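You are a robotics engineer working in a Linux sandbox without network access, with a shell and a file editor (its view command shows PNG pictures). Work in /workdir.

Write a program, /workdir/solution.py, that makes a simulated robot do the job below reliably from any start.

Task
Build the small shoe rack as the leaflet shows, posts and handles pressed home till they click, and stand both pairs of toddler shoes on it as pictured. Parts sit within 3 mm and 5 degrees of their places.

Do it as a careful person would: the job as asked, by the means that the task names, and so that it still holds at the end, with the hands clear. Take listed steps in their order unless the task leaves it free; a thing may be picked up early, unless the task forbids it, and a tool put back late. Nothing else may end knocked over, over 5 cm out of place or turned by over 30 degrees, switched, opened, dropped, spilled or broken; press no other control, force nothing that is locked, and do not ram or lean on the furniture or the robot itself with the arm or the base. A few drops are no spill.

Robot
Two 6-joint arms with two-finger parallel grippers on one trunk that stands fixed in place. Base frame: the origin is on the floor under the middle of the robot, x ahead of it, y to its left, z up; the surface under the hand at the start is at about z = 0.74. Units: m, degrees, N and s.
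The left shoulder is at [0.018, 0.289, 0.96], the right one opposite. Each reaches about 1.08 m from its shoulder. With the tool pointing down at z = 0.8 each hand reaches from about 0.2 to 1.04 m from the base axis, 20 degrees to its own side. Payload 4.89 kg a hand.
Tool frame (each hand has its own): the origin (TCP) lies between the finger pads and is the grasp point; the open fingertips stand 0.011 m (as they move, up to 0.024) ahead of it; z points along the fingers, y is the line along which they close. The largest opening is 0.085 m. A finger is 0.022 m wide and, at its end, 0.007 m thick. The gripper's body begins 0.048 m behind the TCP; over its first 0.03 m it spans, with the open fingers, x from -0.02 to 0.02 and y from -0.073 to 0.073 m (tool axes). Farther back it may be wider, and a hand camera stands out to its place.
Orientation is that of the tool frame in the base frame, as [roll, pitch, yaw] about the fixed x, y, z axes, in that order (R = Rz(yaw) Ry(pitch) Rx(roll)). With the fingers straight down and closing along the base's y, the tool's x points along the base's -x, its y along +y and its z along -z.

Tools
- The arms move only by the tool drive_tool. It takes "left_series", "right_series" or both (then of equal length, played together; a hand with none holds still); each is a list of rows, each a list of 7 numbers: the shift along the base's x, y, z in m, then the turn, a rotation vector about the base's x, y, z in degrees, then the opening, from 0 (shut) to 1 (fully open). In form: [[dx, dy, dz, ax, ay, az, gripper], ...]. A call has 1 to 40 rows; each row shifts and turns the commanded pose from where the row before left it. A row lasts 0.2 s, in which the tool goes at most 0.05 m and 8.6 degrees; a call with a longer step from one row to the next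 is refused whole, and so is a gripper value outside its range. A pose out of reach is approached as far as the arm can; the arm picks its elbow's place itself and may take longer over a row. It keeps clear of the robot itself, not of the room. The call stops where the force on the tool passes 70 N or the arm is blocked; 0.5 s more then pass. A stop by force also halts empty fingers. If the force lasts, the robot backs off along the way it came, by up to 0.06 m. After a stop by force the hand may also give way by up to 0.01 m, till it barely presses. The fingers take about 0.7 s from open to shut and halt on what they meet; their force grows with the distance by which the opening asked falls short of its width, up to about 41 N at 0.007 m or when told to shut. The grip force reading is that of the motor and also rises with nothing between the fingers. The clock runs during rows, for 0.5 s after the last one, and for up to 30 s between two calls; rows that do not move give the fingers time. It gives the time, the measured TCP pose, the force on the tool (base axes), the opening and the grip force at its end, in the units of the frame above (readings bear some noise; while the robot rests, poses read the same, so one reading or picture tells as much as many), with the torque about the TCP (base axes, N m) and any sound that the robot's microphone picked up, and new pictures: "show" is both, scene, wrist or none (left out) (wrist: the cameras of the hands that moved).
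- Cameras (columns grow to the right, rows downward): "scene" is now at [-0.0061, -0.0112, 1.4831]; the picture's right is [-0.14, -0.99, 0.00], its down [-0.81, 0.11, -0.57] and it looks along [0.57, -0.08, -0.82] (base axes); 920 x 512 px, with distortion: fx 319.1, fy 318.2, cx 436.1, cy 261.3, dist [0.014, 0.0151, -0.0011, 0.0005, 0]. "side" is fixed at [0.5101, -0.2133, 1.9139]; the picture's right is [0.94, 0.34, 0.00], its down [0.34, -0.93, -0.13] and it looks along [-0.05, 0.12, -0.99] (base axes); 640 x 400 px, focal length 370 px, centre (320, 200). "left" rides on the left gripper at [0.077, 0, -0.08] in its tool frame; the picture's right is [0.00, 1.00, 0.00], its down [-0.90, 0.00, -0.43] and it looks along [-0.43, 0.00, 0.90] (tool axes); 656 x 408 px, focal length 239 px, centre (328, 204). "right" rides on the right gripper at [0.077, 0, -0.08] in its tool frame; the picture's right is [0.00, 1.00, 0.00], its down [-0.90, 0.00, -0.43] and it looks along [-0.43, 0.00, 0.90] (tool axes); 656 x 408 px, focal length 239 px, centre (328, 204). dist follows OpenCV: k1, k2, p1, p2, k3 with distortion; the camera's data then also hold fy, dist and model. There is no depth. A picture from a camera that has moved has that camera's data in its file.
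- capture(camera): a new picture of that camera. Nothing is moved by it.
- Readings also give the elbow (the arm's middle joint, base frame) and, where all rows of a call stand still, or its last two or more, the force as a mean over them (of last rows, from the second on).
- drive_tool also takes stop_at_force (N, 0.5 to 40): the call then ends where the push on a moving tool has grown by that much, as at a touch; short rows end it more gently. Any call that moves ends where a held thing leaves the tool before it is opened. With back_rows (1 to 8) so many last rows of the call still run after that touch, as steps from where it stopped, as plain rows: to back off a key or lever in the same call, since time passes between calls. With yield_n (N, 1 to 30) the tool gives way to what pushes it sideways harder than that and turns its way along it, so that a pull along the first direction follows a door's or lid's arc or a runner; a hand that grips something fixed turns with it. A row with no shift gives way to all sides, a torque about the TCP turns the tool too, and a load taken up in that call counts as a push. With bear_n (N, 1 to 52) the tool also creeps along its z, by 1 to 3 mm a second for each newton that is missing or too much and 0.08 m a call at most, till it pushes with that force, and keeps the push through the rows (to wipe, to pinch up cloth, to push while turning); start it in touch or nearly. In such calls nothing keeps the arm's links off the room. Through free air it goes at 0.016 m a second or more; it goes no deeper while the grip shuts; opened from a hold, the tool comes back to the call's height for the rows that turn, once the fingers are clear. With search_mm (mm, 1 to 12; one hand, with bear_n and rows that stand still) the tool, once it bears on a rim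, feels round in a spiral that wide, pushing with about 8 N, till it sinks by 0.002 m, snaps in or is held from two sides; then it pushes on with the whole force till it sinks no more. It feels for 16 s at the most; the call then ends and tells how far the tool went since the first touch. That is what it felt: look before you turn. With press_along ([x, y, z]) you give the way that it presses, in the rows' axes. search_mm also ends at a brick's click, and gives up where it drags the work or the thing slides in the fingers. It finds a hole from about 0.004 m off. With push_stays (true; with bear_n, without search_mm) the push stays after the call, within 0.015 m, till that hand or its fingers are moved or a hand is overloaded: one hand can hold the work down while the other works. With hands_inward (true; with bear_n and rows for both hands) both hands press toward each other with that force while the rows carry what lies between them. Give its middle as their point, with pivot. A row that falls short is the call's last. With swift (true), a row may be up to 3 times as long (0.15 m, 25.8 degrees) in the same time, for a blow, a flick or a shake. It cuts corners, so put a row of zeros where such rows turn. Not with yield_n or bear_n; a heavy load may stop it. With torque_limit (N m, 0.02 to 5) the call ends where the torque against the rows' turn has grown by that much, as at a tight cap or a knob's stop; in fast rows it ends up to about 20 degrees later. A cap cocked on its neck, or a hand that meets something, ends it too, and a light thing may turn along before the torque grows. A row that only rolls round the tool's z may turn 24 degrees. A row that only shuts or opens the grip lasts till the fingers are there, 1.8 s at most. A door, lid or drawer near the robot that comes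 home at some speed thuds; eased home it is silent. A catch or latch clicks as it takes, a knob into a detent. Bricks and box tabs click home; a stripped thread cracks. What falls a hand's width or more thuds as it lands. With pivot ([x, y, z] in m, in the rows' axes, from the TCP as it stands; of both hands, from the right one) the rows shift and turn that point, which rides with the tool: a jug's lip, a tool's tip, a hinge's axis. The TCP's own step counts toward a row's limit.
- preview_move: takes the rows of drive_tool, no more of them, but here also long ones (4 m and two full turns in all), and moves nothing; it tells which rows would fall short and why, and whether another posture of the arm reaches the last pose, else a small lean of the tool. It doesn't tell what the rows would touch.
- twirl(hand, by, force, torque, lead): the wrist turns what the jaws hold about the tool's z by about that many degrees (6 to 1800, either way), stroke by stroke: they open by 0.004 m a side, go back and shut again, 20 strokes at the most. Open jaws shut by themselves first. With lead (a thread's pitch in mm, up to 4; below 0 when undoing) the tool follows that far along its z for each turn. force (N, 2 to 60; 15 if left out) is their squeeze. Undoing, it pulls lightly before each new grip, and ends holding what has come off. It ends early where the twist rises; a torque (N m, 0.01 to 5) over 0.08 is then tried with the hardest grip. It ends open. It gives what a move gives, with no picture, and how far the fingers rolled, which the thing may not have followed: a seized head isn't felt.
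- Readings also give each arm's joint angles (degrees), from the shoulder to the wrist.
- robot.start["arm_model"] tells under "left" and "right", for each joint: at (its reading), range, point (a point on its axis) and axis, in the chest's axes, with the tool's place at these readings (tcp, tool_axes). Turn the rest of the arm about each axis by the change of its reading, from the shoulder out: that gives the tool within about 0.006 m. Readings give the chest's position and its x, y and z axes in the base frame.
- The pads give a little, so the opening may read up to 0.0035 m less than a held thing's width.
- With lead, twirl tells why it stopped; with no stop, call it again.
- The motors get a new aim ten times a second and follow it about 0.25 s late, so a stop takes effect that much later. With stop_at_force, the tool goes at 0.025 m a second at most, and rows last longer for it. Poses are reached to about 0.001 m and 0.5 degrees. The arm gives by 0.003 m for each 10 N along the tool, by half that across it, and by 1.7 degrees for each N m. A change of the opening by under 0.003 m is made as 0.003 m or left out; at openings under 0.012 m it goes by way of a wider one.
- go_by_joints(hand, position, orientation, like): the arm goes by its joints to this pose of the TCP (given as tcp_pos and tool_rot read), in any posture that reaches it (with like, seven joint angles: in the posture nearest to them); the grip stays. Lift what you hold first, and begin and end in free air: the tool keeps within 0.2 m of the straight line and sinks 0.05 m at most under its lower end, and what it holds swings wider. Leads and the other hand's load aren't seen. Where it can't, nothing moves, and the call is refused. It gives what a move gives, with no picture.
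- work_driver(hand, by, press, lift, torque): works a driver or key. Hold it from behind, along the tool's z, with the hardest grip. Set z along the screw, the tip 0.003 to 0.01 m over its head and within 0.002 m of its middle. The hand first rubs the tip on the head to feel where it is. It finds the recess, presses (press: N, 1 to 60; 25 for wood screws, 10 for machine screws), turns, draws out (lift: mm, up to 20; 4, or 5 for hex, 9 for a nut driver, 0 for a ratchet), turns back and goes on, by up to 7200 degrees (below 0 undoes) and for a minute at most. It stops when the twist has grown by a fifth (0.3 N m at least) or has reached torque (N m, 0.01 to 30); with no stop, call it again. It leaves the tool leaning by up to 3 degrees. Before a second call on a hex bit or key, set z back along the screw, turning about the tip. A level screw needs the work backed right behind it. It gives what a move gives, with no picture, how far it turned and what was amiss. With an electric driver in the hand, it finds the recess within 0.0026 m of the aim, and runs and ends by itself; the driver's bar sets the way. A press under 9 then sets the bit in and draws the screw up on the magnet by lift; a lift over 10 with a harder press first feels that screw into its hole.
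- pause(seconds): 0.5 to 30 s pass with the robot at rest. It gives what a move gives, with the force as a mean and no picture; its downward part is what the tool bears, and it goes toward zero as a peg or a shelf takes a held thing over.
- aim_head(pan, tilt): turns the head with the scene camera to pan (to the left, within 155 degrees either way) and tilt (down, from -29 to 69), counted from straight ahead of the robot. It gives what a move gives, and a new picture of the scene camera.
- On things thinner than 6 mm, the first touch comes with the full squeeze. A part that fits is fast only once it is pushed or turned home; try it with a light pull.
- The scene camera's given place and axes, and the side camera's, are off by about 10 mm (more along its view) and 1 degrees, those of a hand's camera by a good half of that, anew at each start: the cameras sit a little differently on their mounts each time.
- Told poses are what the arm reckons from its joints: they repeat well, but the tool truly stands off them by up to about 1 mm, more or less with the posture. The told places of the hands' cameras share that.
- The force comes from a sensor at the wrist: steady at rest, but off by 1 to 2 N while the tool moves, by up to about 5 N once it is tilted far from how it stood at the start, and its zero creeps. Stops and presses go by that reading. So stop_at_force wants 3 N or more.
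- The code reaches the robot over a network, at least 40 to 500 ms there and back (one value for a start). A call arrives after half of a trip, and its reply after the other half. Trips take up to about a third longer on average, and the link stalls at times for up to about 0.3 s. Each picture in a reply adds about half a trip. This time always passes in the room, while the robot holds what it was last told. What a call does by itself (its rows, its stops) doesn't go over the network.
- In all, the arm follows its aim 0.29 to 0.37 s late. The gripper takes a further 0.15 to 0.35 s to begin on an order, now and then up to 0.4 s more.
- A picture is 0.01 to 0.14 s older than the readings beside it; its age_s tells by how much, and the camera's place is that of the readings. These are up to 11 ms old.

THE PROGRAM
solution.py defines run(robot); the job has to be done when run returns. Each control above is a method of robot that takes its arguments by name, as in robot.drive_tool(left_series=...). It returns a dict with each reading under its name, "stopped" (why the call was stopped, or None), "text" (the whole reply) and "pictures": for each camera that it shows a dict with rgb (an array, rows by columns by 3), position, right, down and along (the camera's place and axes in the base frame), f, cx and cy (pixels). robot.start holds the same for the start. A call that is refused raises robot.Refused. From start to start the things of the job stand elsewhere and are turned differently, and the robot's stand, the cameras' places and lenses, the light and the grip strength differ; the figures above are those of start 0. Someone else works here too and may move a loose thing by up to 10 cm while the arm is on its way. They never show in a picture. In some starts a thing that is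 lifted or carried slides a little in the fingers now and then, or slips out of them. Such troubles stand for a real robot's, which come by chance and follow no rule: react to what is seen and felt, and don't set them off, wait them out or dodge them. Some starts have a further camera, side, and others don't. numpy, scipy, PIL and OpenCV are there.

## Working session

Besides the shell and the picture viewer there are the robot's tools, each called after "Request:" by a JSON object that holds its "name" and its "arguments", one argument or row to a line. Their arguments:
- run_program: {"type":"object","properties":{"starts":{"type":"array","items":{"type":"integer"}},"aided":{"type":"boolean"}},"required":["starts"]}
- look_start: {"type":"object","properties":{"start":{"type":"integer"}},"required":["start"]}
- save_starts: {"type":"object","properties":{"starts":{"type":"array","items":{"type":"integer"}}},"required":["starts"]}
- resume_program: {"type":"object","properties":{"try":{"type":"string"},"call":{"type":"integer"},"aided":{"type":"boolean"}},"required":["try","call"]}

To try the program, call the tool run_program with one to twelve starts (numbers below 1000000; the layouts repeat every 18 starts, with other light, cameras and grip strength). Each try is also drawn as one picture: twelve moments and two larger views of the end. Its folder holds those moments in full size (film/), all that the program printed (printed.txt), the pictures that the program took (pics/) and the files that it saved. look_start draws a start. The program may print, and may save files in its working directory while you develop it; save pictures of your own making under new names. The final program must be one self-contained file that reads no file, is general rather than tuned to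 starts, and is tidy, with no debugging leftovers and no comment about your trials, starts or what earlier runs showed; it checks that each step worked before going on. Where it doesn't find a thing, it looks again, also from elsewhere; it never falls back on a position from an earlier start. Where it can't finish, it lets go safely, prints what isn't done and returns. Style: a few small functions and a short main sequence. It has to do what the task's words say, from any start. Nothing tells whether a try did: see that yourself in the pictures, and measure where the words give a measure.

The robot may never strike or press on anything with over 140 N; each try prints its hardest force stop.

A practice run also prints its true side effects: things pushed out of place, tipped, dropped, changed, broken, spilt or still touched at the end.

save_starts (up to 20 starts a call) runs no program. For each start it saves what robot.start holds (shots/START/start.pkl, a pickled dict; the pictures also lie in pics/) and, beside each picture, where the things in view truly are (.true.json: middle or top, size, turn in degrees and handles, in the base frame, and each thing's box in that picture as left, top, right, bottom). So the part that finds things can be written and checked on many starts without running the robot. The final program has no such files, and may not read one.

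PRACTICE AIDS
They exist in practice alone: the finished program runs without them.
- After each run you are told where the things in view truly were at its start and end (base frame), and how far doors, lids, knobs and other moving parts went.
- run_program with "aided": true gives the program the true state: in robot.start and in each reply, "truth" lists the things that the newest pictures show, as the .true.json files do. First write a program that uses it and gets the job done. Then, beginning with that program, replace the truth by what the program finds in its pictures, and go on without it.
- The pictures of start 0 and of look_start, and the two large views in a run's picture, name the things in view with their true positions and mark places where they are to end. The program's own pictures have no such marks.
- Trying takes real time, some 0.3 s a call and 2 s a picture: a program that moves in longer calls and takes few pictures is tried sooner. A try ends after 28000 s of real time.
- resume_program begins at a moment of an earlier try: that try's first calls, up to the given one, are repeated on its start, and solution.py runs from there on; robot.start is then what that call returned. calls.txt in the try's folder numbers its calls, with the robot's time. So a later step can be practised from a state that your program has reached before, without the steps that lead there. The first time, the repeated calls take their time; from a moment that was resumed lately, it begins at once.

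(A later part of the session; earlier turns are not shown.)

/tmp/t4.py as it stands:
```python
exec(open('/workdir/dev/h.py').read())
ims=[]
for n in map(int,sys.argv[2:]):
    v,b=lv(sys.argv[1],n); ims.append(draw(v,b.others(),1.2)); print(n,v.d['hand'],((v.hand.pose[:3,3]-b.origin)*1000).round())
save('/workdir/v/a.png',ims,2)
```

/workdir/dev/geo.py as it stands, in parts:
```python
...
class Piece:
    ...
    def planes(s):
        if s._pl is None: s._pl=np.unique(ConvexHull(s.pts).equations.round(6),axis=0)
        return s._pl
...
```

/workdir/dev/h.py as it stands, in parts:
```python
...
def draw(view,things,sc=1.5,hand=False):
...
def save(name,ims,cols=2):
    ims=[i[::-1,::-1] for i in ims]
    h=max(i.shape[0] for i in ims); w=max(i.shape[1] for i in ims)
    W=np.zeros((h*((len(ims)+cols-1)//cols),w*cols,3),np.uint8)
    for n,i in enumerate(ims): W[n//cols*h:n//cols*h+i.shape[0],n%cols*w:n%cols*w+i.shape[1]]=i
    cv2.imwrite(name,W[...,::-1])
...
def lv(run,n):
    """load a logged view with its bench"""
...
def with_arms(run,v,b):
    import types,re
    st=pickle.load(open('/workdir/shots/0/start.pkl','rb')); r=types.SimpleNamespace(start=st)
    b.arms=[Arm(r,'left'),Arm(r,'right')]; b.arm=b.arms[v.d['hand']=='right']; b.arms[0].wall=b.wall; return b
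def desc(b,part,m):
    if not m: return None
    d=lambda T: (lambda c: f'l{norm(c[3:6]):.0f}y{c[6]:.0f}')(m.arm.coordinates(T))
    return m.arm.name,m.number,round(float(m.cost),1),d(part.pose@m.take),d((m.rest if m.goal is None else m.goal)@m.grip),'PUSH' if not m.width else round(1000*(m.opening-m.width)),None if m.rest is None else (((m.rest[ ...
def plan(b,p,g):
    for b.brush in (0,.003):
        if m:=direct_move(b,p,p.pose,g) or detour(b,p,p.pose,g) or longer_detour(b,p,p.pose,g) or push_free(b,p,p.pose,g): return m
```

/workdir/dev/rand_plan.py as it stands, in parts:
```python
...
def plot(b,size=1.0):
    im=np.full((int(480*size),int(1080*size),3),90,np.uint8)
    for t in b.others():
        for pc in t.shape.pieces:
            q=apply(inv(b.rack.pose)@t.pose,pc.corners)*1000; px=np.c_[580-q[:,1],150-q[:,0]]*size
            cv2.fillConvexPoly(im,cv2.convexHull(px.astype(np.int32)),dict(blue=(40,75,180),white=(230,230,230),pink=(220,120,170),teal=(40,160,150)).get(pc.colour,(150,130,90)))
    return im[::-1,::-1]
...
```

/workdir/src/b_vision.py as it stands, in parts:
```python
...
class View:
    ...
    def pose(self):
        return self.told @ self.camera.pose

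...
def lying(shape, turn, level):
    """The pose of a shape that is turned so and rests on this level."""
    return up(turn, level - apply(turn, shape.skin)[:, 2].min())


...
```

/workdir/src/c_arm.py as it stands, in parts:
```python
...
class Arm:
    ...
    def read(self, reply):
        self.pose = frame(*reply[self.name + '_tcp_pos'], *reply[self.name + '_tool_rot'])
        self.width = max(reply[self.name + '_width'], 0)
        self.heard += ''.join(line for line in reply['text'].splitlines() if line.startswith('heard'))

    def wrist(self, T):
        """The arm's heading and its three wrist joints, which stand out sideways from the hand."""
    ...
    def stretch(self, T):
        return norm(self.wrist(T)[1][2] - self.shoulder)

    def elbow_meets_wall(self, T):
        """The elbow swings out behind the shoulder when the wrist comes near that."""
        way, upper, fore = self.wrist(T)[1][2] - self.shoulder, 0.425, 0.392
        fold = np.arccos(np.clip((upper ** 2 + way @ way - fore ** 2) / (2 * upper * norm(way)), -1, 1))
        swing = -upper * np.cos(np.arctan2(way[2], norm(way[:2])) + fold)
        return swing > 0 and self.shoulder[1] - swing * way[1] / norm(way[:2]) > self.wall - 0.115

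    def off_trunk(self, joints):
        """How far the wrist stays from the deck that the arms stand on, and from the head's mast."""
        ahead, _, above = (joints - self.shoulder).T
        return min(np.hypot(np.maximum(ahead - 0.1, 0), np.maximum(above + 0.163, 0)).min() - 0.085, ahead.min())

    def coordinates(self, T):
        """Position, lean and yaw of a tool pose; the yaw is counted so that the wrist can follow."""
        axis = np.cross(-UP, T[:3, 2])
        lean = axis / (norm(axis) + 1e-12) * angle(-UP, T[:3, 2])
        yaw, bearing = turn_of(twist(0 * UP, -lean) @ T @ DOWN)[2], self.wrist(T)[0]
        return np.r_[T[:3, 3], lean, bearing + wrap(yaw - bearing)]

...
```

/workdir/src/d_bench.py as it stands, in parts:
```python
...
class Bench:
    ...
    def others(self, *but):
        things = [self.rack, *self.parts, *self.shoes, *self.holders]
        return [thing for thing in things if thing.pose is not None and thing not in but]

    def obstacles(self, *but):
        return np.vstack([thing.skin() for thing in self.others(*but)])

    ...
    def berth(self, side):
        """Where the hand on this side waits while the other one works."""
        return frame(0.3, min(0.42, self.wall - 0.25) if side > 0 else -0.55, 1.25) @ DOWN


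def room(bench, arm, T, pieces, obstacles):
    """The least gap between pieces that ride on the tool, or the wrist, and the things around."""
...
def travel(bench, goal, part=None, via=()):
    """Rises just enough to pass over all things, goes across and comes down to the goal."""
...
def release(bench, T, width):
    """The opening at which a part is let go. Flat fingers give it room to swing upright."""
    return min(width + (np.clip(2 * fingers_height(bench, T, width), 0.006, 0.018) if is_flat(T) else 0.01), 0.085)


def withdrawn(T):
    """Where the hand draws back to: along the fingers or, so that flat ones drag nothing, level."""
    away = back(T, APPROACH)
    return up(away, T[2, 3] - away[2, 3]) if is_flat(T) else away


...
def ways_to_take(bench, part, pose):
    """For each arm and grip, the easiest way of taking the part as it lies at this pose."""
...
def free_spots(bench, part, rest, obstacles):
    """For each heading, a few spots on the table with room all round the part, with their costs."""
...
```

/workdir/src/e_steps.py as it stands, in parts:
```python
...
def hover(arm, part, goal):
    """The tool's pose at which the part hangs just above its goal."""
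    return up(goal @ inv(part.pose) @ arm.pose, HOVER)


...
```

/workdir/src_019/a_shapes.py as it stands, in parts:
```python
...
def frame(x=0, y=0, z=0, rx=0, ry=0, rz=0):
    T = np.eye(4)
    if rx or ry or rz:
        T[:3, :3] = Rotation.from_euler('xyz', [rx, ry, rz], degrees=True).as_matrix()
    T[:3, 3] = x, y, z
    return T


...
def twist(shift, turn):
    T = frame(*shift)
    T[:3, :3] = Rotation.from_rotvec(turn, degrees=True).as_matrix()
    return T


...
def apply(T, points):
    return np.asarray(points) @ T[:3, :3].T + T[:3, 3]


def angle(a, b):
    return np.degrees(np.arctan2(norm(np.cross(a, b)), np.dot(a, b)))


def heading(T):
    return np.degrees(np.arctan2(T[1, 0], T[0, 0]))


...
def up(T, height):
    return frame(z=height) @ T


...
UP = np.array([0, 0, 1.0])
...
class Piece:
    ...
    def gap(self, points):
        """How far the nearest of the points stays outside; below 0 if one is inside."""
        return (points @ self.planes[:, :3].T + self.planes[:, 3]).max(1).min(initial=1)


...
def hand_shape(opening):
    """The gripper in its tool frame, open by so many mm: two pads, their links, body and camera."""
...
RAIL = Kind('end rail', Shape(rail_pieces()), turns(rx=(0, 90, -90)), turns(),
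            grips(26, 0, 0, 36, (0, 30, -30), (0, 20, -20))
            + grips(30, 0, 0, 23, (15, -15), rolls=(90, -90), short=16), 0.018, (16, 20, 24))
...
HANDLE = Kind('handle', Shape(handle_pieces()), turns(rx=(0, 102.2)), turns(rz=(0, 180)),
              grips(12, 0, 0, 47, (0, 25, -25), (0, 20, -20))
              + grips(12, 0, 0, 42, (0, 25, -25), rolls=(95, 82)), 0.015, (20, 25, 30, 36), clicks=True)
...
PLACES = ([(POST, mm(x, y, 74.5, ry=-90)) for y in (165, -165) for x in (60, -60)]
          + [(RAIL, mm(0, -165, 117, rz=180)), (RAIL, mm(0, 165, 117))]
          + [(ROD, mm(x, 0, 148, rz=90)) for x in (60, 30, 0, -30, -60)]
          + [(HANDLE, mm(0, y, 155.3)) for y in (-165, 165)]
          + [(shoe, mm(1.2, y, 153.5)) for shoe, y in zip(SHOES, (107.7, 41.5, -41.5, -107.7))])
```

View /workdir/v/a.png

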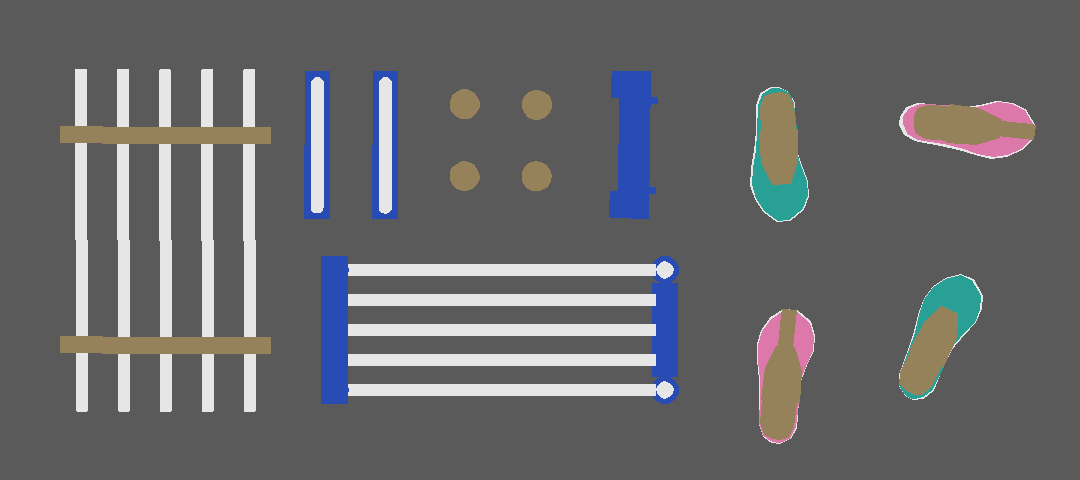

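```bash
cd /workdir; cat > /tmp/t5.py <<'E'
exec(open('/workdir/dev/rand_plan.py').read().split("if __name__")[0])
import collections
v,b=lv('020_start78',45); with_arms('',v,b)
p=[p for p in b.parts if p.kind is RAIL][0]; g=b.rack.pose@PLACES[5][1]
def why(arm,T,opening,obs):
    lean=angle(-UP,T[:3,2]); st=arm.stretch(T)
    if lean>76: return 'lean'
    if not .2<st<.775: return f'stretch'
    yaw,(bearing,joints)=arm.coordinates(T)[6],arm.wrist(T)
    if angle(joints[2]-joints[1],T[:3,2])<46: return 'folded'
    if abs(yaw-bearing)+lean>168: return 'yaw'
    if arm.elbow_meets_wall(T): return 'elbow'
    if apply(T,(0,0,-.2))[0]>b.origin[0]+.13: return 'behind'
    J=np.vstack([T[:3,3],joints])
    if norm(J[:,:2]-b.berth(-arm.side)[:2,3],axis=1).min()<.2: return 'berth'
    out=[]
    for P in (T,withdrawn(T)):
        pieces=hand_shape(round(1000*opening)).pieces
        near=apply(inv(P),obs); corners,joints=apply(P,np.vstack([q.corners for q in pieces])),arm.wrist(P)[1]
        d=dict(things=min(q.gap(near) for q in pieces),wall=b.wall-corners[:,1].max(),table=corners[:,2].min()-b.origin[2]+.004,wristlow=joints[:,2].min()-b.origin[2]-.07,wristwall=b.wall-joints[:,1].max()-.07,trunk=arm.off_trunk(joints),wristthings=min(norm(obs[::5]-j,axis=1).min() for j in joints)-.06)
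        out+=[f'{k}{1000*x:.0f}' for k,x in d.items() if x<-.003]
    return ' '.join(out) or 'ok'
obs=b.obstacles(p); takes=ways_to_take(b,p,p.pose)
for cost,spot in free_spots(b,p,frame(),obs):
    row=[]
    for m in takes:
        if m.number not in (21,20): continue
        for roll in (24,-24):
            T=spot@lying(p.shape,frame(rx=roll),0)@m.grip
            if T[2,2]<0: row.append(f'{m.arm.name[0]}{m.number}:'+why(m.arm,T,release(b,T,m.width),obs))
    print(((spot[:2,3]-b.origin[:2])*1000).round(),round(heading(spot)),row)
E
python3 /tmp/t5.py | cut -c1-200
```

```text
[-169.  112.] 0 ['l20:things-7 things-19', 'l21:yaw', 'r20:stretch', 'r21:stretch']
[-94. 362.] 0 ['l20:things-3 wristwall-114 wall-27 wristwall-154', 'l21:yaw', 'r20:stretch', 'r21:stretch']
[-169.  212.] 0 ['l20:things-17 things-12 wristwall-21', 'l21:yaw', 'r20:stretch', 'r21:stretch']
[-109.  212.] 0 ['l20:wristwall-24', 'l21:yaw', 'r20:stretch', 'r21:stretch']
[-49. 212.] 0 ['l20:things-4 wristwall-27', 'l21:yaw', 'r20:stretch', 'r21:stretch']
[-169.  158.] 45 ['l20:things-15 wristlow-21 things-11 wristlow-17', 'l21:yaw', 'r20:folded', 'r21:folded']
[-109.  208.] 45 ['l20:things-25 wristlow-17 things-16 wristlow-12', 'l21:yaw', 'r20:stretch', 'r21:stretch']
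[-34. 333.] 45 ['l20:wristwall-34 wristthings-25 things-5 wristwall-51', 'l21:yaw', 'r20:stretch', 'r21:stretch']
[-185.  148.] 90 ['l20:yaw', 'l21:wristlow-28 wristlow-28 trunk-4', 'r20:folded', 'r21:folded']
[-125.  148.] 90 ['l20:yaw', 'l21:wristlow-29 wristlow-29', 'r20:wristlow-22 wristlow-20', 'r21:yaw']
[-65. 298.] 90 ['l20:things-20 wristlow-30 things-14 wristlow-30', 'l21:things-20 wristlow-30 things-14 wristlow-30', 'r20:folded', 'r21:folded']
[-110.   73.] 90 ['l20:yaw', 'l21:wristlow-28 wristlow-27', 'r20:wristlow-24 wristlow-23', 'r21:yaw']
[-110.   -2.] 90 ['l20:yaw', 'l21:things-5 wristlow-26 things-7 wristlow-25', 'r20:things-5 wristlow-26 wristthings-13 things-7 wristlow-25', 'r21:yaw']
[-181.  158.] 135 ['l20:folded', 'l21:folded', 'r20:wristlow-30 wristthings-6 wristlow-30', 'r21:wristlow-30 wristthings-6 wristlow-30']
[-106.  358.] 135 ['l20:folded', 'l21:folded', 'r20:things-29 wristlow-30 wristthings-11 things-23 wristlow-30 wristthings-31', 'r21:things-29 wristlow-30 wristthings-11 things-23 wristlow-30 wristthi
[-61. 283.] 135 ['l20:folded', 'l21:folded', 'r20:things-11 wristlow-30 wristthings-21 wristlow-30 wristthings-31', 'r21:things-16 wristlow-30 wristthings-21 wristlow-30 wristthings-31']
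[-169.  112.] 180 ['l20:folded', 'l21:folded', 'r20:yaw', 'r21:wristthings-15 things-4 wristthings-7']
[-94. 362.] 180 ['l20:folded', 'l21:folded', 'r20:yaw', 'r21:things-17 wristlow-17 wristthings-21 things-11 wristlow-14 wristthings-14']
[-169.  187.] 180 ['l20:folded', 'l21:folded', 'r20:yaw', 'r21:wristlow-6 wristthings-40 things-4 wristthings-28']
[-109.  212.] 180 ['l20:folded', 'l21:folded', 'r20:yaw', 'r21:wristlow-6 wristthings-38 wristthings-25']
[-49. 212.] 180 ['l20:folded', 'l21:folded', 'r20:yaw', 'r21:things-18 wristthings-42 things-18 wristthings-23']
[-166.  160.] -135 ['l20:yaw', 'l21:things-8', 'r20:yaw', 'r21:wristthings-20 things-8 wristthings-11']
[-106.  210.] -135 ['l20:yaw', 'l21:things-18 things-17', 'r20:yaw', 'r21:things-18 things-17 wristthings-15']
[-31. 335.] -135 ['l20:stretch', 'l21:stretch', 'r20:stretch', 'r21:stretch']
[-185.  148.] -90 ['l20:things-19 wristthings-31 things-19 wristthings-25', 'l21:yaw', 'r20:stretch', 'r21:stretch']
[-125.  148.] -90 ['l20:stretch', 'l21:stretch', 'r20:stretch', 'r21:stretch']
[-65. 298.] -90 ['l20:stretch', 'l21:stretch', 'r20:stretch', 'r21:stretch']
[-110.   73.] -90 ['l20:stretch', 'l21:stretch', 'r20:stretch', 'r21:stretch']
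[-110.   -2.] -90 ['l20:stretch', 'l21:stretch', 'r20:stretch', 'r21:stretch']
[-184.  160.] -45 ['l20:things-4', 'l21:yaw', 'r20:stretch', 'r21:stretch']
[-109.  360.] -45 ['l20:things-16 wristwall-64 things-24 wristwall-94', 'l21:yaw', 'r20:stretch', 'r21:stretch']
[-64. 285.] -45 ['l20:things-9 things-14 wristwall-27', 'l21:yaw', 'r20:stretch', 'r21:stretch']
```

```bash
cd /workdir; for f in runs/01[1-9]_*/log.txt runs/020_*/log.txt; do awk -v f=$(basename $(dirname $f)) '/ MOVE /{m=$0} /MISHAP/{ if ($0 ~ /left the tool|slipped/) print f, substr(m,index(m,"MOVE"),60), "|", substr($0,index($0,"MISHAP")+7,24)}' $f; done | sed 's/  */ /g' | awk '{print}' | cut -c1-120; echo; ls -d runs/01[1-9]_* runs/020_* | cut -d_ -f1 | sort | uniq -c
```

```text
015_start32 MOVE right teal shoe left 2.2 [-210.6 291. 37.8] l4y135 | stopped in row 5 (left h
015_start39 MOVE rod right 0.5 [ -91.3 -251. 12.9] l0y-0 l0y90 | stopped in row 5 (right 
015_start41 MOVE rod right 0.5 [-100.5 -376.1 12.9] l0y-2 l0y88 | stopped in row 4 (right 
015_start42 MOVE post right 1.3 [-226.2 -37. 62.5] l0y-3 l0y0 | stopped in row 5 (right 
015_start42 MOVE left pink shoe left 1.2 [ 44.9 282.4 32.6] l2y-5 l0y-1 | stopped in row 5 (left h
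019_start47 MOVE rod right 0.5 [ -91.6 -335.2 12.9] l0y-0 l0y90 | stopped in row 5 (right 
019_start47 MOVE left pink shoe left 0.1 [ -0.2 276. 31.9] l2y3 l0y-0 | stopped in row 5 (left h
019_start49 MOVE right pink shoe left 1.7 [-179.2 375.9 35.9] l5y-6 l | stopped in row 5 (left h
019_start49 MOVE right pink shoe left 2.5 [-202.8 384.4 32.8] l8y-12 | stopped in row 5 (left h
019_start52 MOVE post left 0.0 [-226.4 33.3 62.5] l0y-0 l0y1 | stopped in row 7 (left h
019_start52 MOVE rod right 0.7 [ -86.1 -251.9 12.9] l0y1 l0y-89 | stopped in row 5 (right 
019_start61 MOVE rod right 0.5 [ -86.4 -379. 12.9] l0y0 l0y-89 | stopped in row 5 (right 
020_start73 MOVE rod right 0.8 [-117.8 -336.2 12.9] l0y-0 l0y88 | stopped in row 5 (right 
020_start76 MOVE post right 6.8 [-86.5 -61. 8. ] l30y90 l60y-89 | stopped in row 6 (right 
020_start76 MOVE rod right 0.5 [ -90. -252. 12.9] l0y-0 l0y-89 | stopped in row 6 (right 
020_start76 MOVE rod right 0.5 [ -90.1 -418.6 12.9] l0y-0 l0y-89 | stopped in row 5 (right 
020_start81 MOVE end rail left 1.3 [-184.8 188.7 22.8] l0y7 l0y-180 | stopped in row 5 (left h
020_start81 MOVE rod right 0.9 [ -72.9 -250.8 12.9] l0y-11 l0y-90 | stopped in row 4 (right 
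020_start82 MOVE handle right 5.3 [-169.2 -70.5 19.6] l7y-54 l75y-0 ( | stopped in row 25 (right

     12 runs/011
     12 runs/012
     12 runs/013
      1 runs/014
     12 runs/015
      1 runs/016
      1 runs/017
      1 runs/018
     12 runs/019
     12 runs/020
```

```bash
cd /workdir; cat > /tmp/t6.py <<'E'
exec(open('/workdir/dev/rand_plan.py').read().split("if __name__")[0])
v,b=lv('020_start79',171); with_arms('',v,b); a=b.arm; print(b.origin,b.wall)
p=[p for p in b.parts if p.kind is HANDLE][0]; g=b.rack.pose@PLACES[12][1]
b.failed=[]; m=plan(b,p,g); print(desc(b,p,m)); a=b.arm=m.arm
a.pose=p.pose@m.take; a.width=.012; a.opening=0
rows=[]; a.drive=lambda r,**o: rows.extend(r)
T=a.pose; obs=b.obstacles(p); inh=inv(T)@p.pose
travel(b,hover(a,p,m.goal),p)
for i,r in enumerate(rows):
    r=np.array(r); T=twist(T[:3,3]+r[:3],r[3:6])@frame(*-T[:3,3])@T
    if i>22: print(i+1,((T[:3,3]-b.origin)*1000).round(),a.coordinates(T)[3:].round(),round(1000*room(b,a,T,hand_shape(12).pieces,obs)),((a.wrist(T)[1]-b.origin)*1000).round().tolist())
ims=[plot(b)[::-1,::-1]]
for n in (170,175,176): v,b=lv('020_start79',n); ims.append(draw(v,b.others(),1.2))
ims[0]=cv2.resize(ims[0],None,fx=.72,fy=.72)
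save('/workdir/v/a.png',ims,2)
E
python3 /tmp/t6.py; sed -n '282,285p' runs/020_start79/log.txt | cut -c1-500
```

```text
[ 0.54 -0.05  0.75] 0.5670183584977581
('right', 18, 4.3, 'l7y178', 'l75y45', 15, (array([-188., -145.,    0.]), 45, 20))
24 [-212. -120.  250.] [-72. -73.   0. 220.] 66 [[-379.0, 45.0, 196.0], [-340.0, 108.0, 263.0], [-227.0, 36.0, 263.0]]
25 [-211. -121.  250.] [-77. -77.   0. 223.] 42 [[-373.0, 40.0, 172.0], [-325.0, 113.0, 221.0], [-214.0, 39.0, 221.0]]
26 [-211. -122.  250.] [-81. -81.   0. 225.] 20 [[-366.0, 33.0, 148.0], [-312.0, 110.0, 183.0], [-202.0, 33.0, 183.0]]
27 [-211. -122.  250.] [-81. -81.   0. 225.] 20 [[-366.0, 33.0, 148.0], [-312.0, 110.0, 183.0], [-202.0, 33.0, 183.0]]
28 [-211. -122.  205.] [-81. -81.   0. 225.] -24 [[-366.0, 33.0, 103.0], [-312.0, 110.0, 138.0], [-202.0, 33.0, 138.0]]
29 [-211. -122.  160.] [-81. -81.   0. 225.] -63 [[-366.0, 33.0, 58.0], [-312.0, 110.0, 93.0], [-202.0, 33.0, 93.0]]
30 [-211. -122.  115.] [-81. -81.   0. 225.] -68 [[-366.0, 33.0, 13.0], [-312.0, 110.0, 48.0], [-202.0, 33.0, 48.0]]
31 [-211. -122.   70.] [-81. -81.   0. 225.] -102 [[-366.0, 33.0, -32.0], [-312.0, 110.0, 3.0], [-202.0, 33.0, 3.0]]
32 [-211. -122.   70.] [-81. -81.   0. 225.] -102 [[-366.0, 33.0, -32.0], [-312.0, 110.0, 3.0], [-202.0, 33.0, 3.0]]
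33 [-211. -122.   70.] [-81. -81.   0. 225.] -102 [[-366.0, 33.0, -32.0], [-312.0, 110.0, 3.0], [-202.0, 33.0, 3.0]]
[486 t1366]   confirm handle [170, 171] True 0.95 
[488 t1371]   picked w12.1 [ 0.  -0.   0.4]
[489 t1380]    ! ['stopped in row 35 (right hand): the force on the tool passed its limit at 70 N (the readings are from after the stop); the commanded pose is now the m']
[491 t1391]   lower 3 gap 4.8 [0.0, 0.5, -0.3]
```

View /workdir/v/a.png

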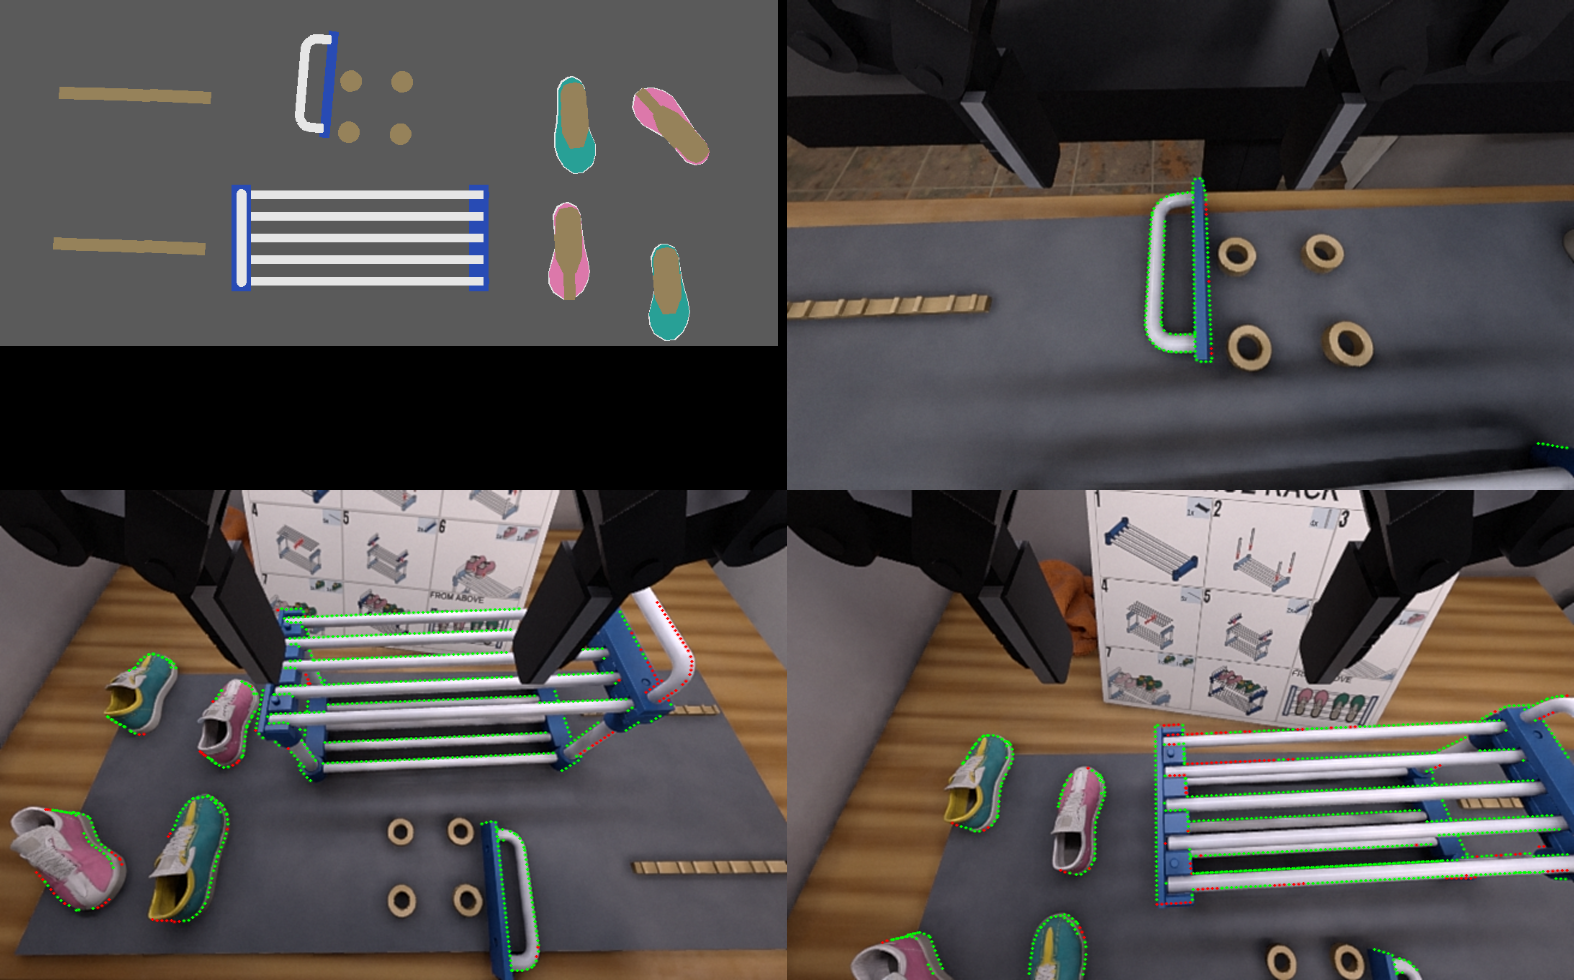

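```bash
cd /workdir; sed -i 's/a.pose=p.pose@m.take; /a.pose=p.pose@m.take; p.pose=a.pose@inv(m.grip); /; s/if i>22:/if i>20:/' /tmp/t6.py; python3 /tmp/t6.py; grep -n "^\[489" runs/020_start79/log.txt | cut -c1-900; grep "row 35" runs/020_start79/printed.txt
```

```text
[ 0.54 -0.05  0.75] 0.5670183584977581
('right', 18, 4.3, 'l7y178', 'l75y45', 15, (array([-188., -145.,    0.]), 45, 20))
22 [-196. -135.  216.] [38. 36. -0. 87.] 124 [[-65.0, -275.0, 363.0], [-136.0, -268.0, 433.0], [-149.0, -401.0, 433.0]]
23 [-195. -136.  216.] [40. 38. -0. 82.] 120 [[-58.0, -281.0, 353.0], [-124.0, -273.0, 427.0], [-140.0, -406.0, 427.0]]
24 [-193. -138.  216.] [42. 40. -0. 77.] 114 [[-51.0, -287.0, 343.0], [-113.0, -279.0, 421.0], [-130.0, -412.0, 421.0]]
25 [-192. -140.  216.] [44. 42. -0. 72.] 21 [[-45.0, -292.0, 333.0], [-102.0, -284.0, 415.0], [-120.0, -417.0, 415.0]]
26 [-191. -141.  216.] [46. 45. -0. 66.] 14 [[-39.0, -297.0, 323.0], [-91.0, -289.0, 408.0], [-111.0, -422.0, 408.0]]
27 [-189. -143.  216.] [48. 47. -0. 61.] 15 [[-34.0, -301.0, 312.0], [-80.0, -294.0, 400.0], [-101.0, -426.0, 400.0]]
28 [-188. -144.  216.] [49. 49. -0. 56.] 21 [[-28.0, -306.0, 301.0], [-70.0, -299.0, 392.0], [-92.0, -431.0, 392.0]]
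29 [-186. -146.  216.] [51. 51. -0. 50.] 15 [[-24.0, -309.0, 290.0], [-60.0, -303.0, 383.0], [-83.0, -435.0, 383.0]]
30 [-185. -148.  216.] [53. 53. -0. 45.] 14 [[-20.0, -313.0, 278.0], [-50.0, -308.0, 373.0], [-74.0, -439.0, 373.0]]
31 [-185. -148.  216.] [53. 53. -0. 45.] 14 [[-20.0, -313.0, 278.0], [-50.0, -308.0, 373.0], [-74.0, -439.0, 373.0]]
32 [-185. -148.  172.] [53. 53. -0. 45.] 3 [[-20.0, -313.0, 234.0], [-50.0, -308.0, 329.0], [-74.0, -439.0, 329.0]]
33 [-185. -148.  128.] [53. 53. -0. 45.] 2 [[-20.0, -313.0, 190.0], [-50.0, -308.0, 285.0], [-74.0, -439.0, 285.0]]
34 [-185. -148.   84.] [53. 53. -0. 45.] 2 [[-20.0, -313.0, 146.0], [-50.0, -308.0, 241.0], [-74.0, -439.0, 241.0]]
35 [-185. -148.   84.] [53. 53. -0. 45.] 2 [[-20.0, -313.0, 146.0], [-50.0, -308.0, 241.0], [-74.0, -439.0, 241.0]]
36 [-185. -148.   84.] [53. 53. -0. 45.] 2 [[-20.0, -313.0, 146.0], [-50.0, -308.0, 241.0], [-74.0, -439.0, 241.0]]
284:[489 t1380]    ! ['stopped in row 35 (right hand): the force on the tool passed its limit at 70 N (the readings are from after the stop); the commanded pose is now the m']
handle: stopped in row 35 (right hand): the force on the tool passed its limit at 70 N (the readings are from after the stop); the commanded pose is now the measured one; looking again
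```

```bash
cd /workdir; cat >> /tmp/t6.py <<'E'
v,b=lv('020_start79',171); with_arms('',v,b); obs=b.obstacles(b.parts[0])
for dz in (0,.02,.04,.06,.08):
    P=up(T,dz); q=apply(inv(P),obs); H=hand_shape(12).pieces
    for i,pc in enumerate(H):
        d=(q@pc.planes[:,:3].T+pc.planes[:,3]).max(1); j=d.argmin()
        if d[j]<.02: print(dz,'piece',i,round(1000*d[j]),(1000*q[j]).round(),(1000*(obs[j]-b.origin)).round())
    J=a.wrist(P)[1]; print('   joints',[round(1000*norm(obs-j,axis=1).min()) for j in J])
E
python3 /tmp/t6.py | tail -14; grep -n "^489\|^490" runs/020_start79/calls.txt; python3 - <<'E'
import cv2
im=cv2.imread('/workdir/runs/020_start79/film.png'); print(im.shape)
E
ls runs/020_start79/film
```

```text
33 [-185. -148.  128.] [53. 53. -0. 45.] 2 [[-20.0, -313.0, 190.0], [-50.0, -308.0, 285.0], [-74.0, -439.0, 285.0]]
34 [-185. -148.   84.] [53. 53. -0. 45.] 2 [[-20.0, -313.0, 146.0], [-50.0, -308.0, 241.0], [-74.0, -439.0, 241.0]]
35 [-185. -148.   84.] [53. 53. -0. 45.] 2 [[-20.0, -313.0, 146.0], [-50.0, -308.0, 241.0], [-74.0, -439.0, 241.0]]
36 [-185. -148.   84.] [53. 53. -0. 45.] 2 [[-20.0, -313.0, 146.0], [-50.0, -308.0, 241.0], [-74.0, -439.0, 241.0]]
0 piece 5 2 [ -45.   23. -123.] [ -73. -196.  138.]
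   joints [120, 127, 248]
0.02 piece 5 2 [ -45.    3. -118.] [ -73. -196.  138.]
   joints [120, 135, 261]
0.04 piece 5 2 [ -45.  -16. -113.] [ -73. -196.  138.]
   joints [122, 146, 266]
0.06 piece 5 2 [ -45.  -35. -107.] [ -73. -196.  138.]
   joints [127, 157, 273]
0.08 piece 5 3 [ -46.  -37. -105.] [ -73. -194.  155.]
   joints [130, 171, 281]
489:489 1379.8 s drive_tool
490:490 1387.8 s drive_tool
(1000, 1280, 3)
00_0s.png
01_44s.png
02_113s.png
03_179s.png
04_256s.png
05_378s.png
06_609s.png
07_935s.png
08_1285s.png
09_1513s.png
10_1769s.png
11_2078s.png
```

```bash
cd /workdir; grep -n "DROP" runs/020_start77/log.txt | tail -3; n=$(grep -n "MOVE right pink" runs/020_start77/log.txt | head -1 | cut -d: -f1); sed -n "$n,\$p" runs/020_start77/log.txt | grep -v "confirm rack.*True\|\[\]$" | sed 's/array//g; s/  */ /g; s/(the readings are.*//' | cut -c1-170 | head -30
```

```text
268:[383 t1095] DROP row 15 [-71.6 163.5 277.2]
385:[856 t3061] DROP row 9 [ 17.5 279.9 278. ]
407:[892 t3160] DROP row 3 [-187.9  275.1  184.2]
[376 t1072] MOVE right pink shoe left 2.2 [-198.4 423.3 32.7] l4y-86 l12y-1 
[378 t1079] confirm right pink shoe [122] True 0.84 err [-0.5 3.1 -0.2] 0.5 tilt 4/0
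[380 t1082] confirm right pink shoe [123] True 0.90 err [-0.1 2.3 0. ] 0.1 tilt 2/0
[380 t1082] confirm right pink shoe [122, 123] True 0.90 err [-0.4 2.1 0.3] 0.0 tilt 2/0
[382 t1090] picked w37.2 [ 0.4 -0.8 -0.3]
[383 t1095] ! ['heard: thud']
[383 t1095] DROP row 15 [-71.6 163.5 277.2]
[383 t1095] MISHAP dropped on purpose
[398 t1126] search right pink shoe 5 [('right pink shoe', ([-40.3, 220.6, 23. ]), -7, 98, 'err [-0.8 -2.4 2.1] -0.4 tilt 98/95')]
[398 t1126] MOVE right pink shoe left 5.5 [-40.3 221.1 23.2] l27y-9 l60y90 ('via', ([-44.1, 291.7, -2. ]))
[401 t1164] confirm right pink shoe [130] True 0.89 err [-1.1 -1.5 2. ] -0.0 tilt 96/95
[403 t1170] confirm right pink shoe [131] True 0.82 err [-1.3 -1.3 0.9] 1.1 tilt 94/95
[403 t1170] confirm right pink shoe [130, 131] True 0.88 err [-1.2 -1.5 0.7] 0.7 tilt 95/95
[407 t1184] lower 3 gap 25.2 [-0.4, 0.4, 0.1]
[409 t1188] MISHAP the right pink shoe is not between the fingers
[450 t1334] MOVE right pink shoe left 7.9 [-40.2 220.9 44.5] l27y-8 l60y90 ('via', ([-44.1, 291.7, -2. ]))
[453 t1373] confirm right pink shoe [150] False 0.27 err [-5.6 3.8 24.6] -12.9 tilt 96/129
[453 t1373] MISHAP the right pink shoe is no longer where it was
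[494 t1518] MOVE right pink shoe left 8.8 [-40.2 220.9 44.5] l27y-8 l60y90 ('via', ([-44.1, 291.7, -2. ]))
[497 t1557] confirm right pink shoe [169] False 0.25 err [-5.6 3.8 24.6] -12.9 tilt 96/129
[497 t1557] MISHAP the right pink shoe is no longer where it was
[538 t1704] MOVE right pink shoe left 9.9 [-40.2 220.9 44.5] l27y-8 l60y90 ('via', ([-44.1, 291.7, -2. ]))
[541 t1743] confirm right pink shoe [188] False 0.24 err [-5.6 3.8 24.6] -12.9 tilt 96/129
[541 t1743] MISHAP the right pink shoe is no longer where it was
[582 t1889] MOVE right pink shoe left 10.8 [-40.2 220.9 44.5] l27y-8 l60y90 ('via', ([-44.1, 291.7, -2. ]))
[585 t1928] confirm right pink shoe [207] False 0.26 err [-5.6 3.8 24.6] -12.9 tilt 96/129
[585 t1928] MISHAP the right pink shoe is no longer where it was
[626 t2075] MOVE right pink shoe left 11.8 [-40.2 220.9 44.5] l27y-8 l60y90 ('via', ([-44.1, 291.7, -2. ]))
[629 t2114] confirm right pink shoe [226] False 0.22 err [-5.6 3.8 24.6] -12.9 tilt 96/129
[629 t2114] MISHAP the right pink shoe is no longer where it was
```

```bash
cd /workdir; python3 /tmp/t4.py 020_start77 130 131 132 150
```

```text
130 left [-55. 224. 173.]
131 left [-22. 233.  85.]
132 left [-160.  101.  300.]
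150 left [-55. 223. 194.]
```

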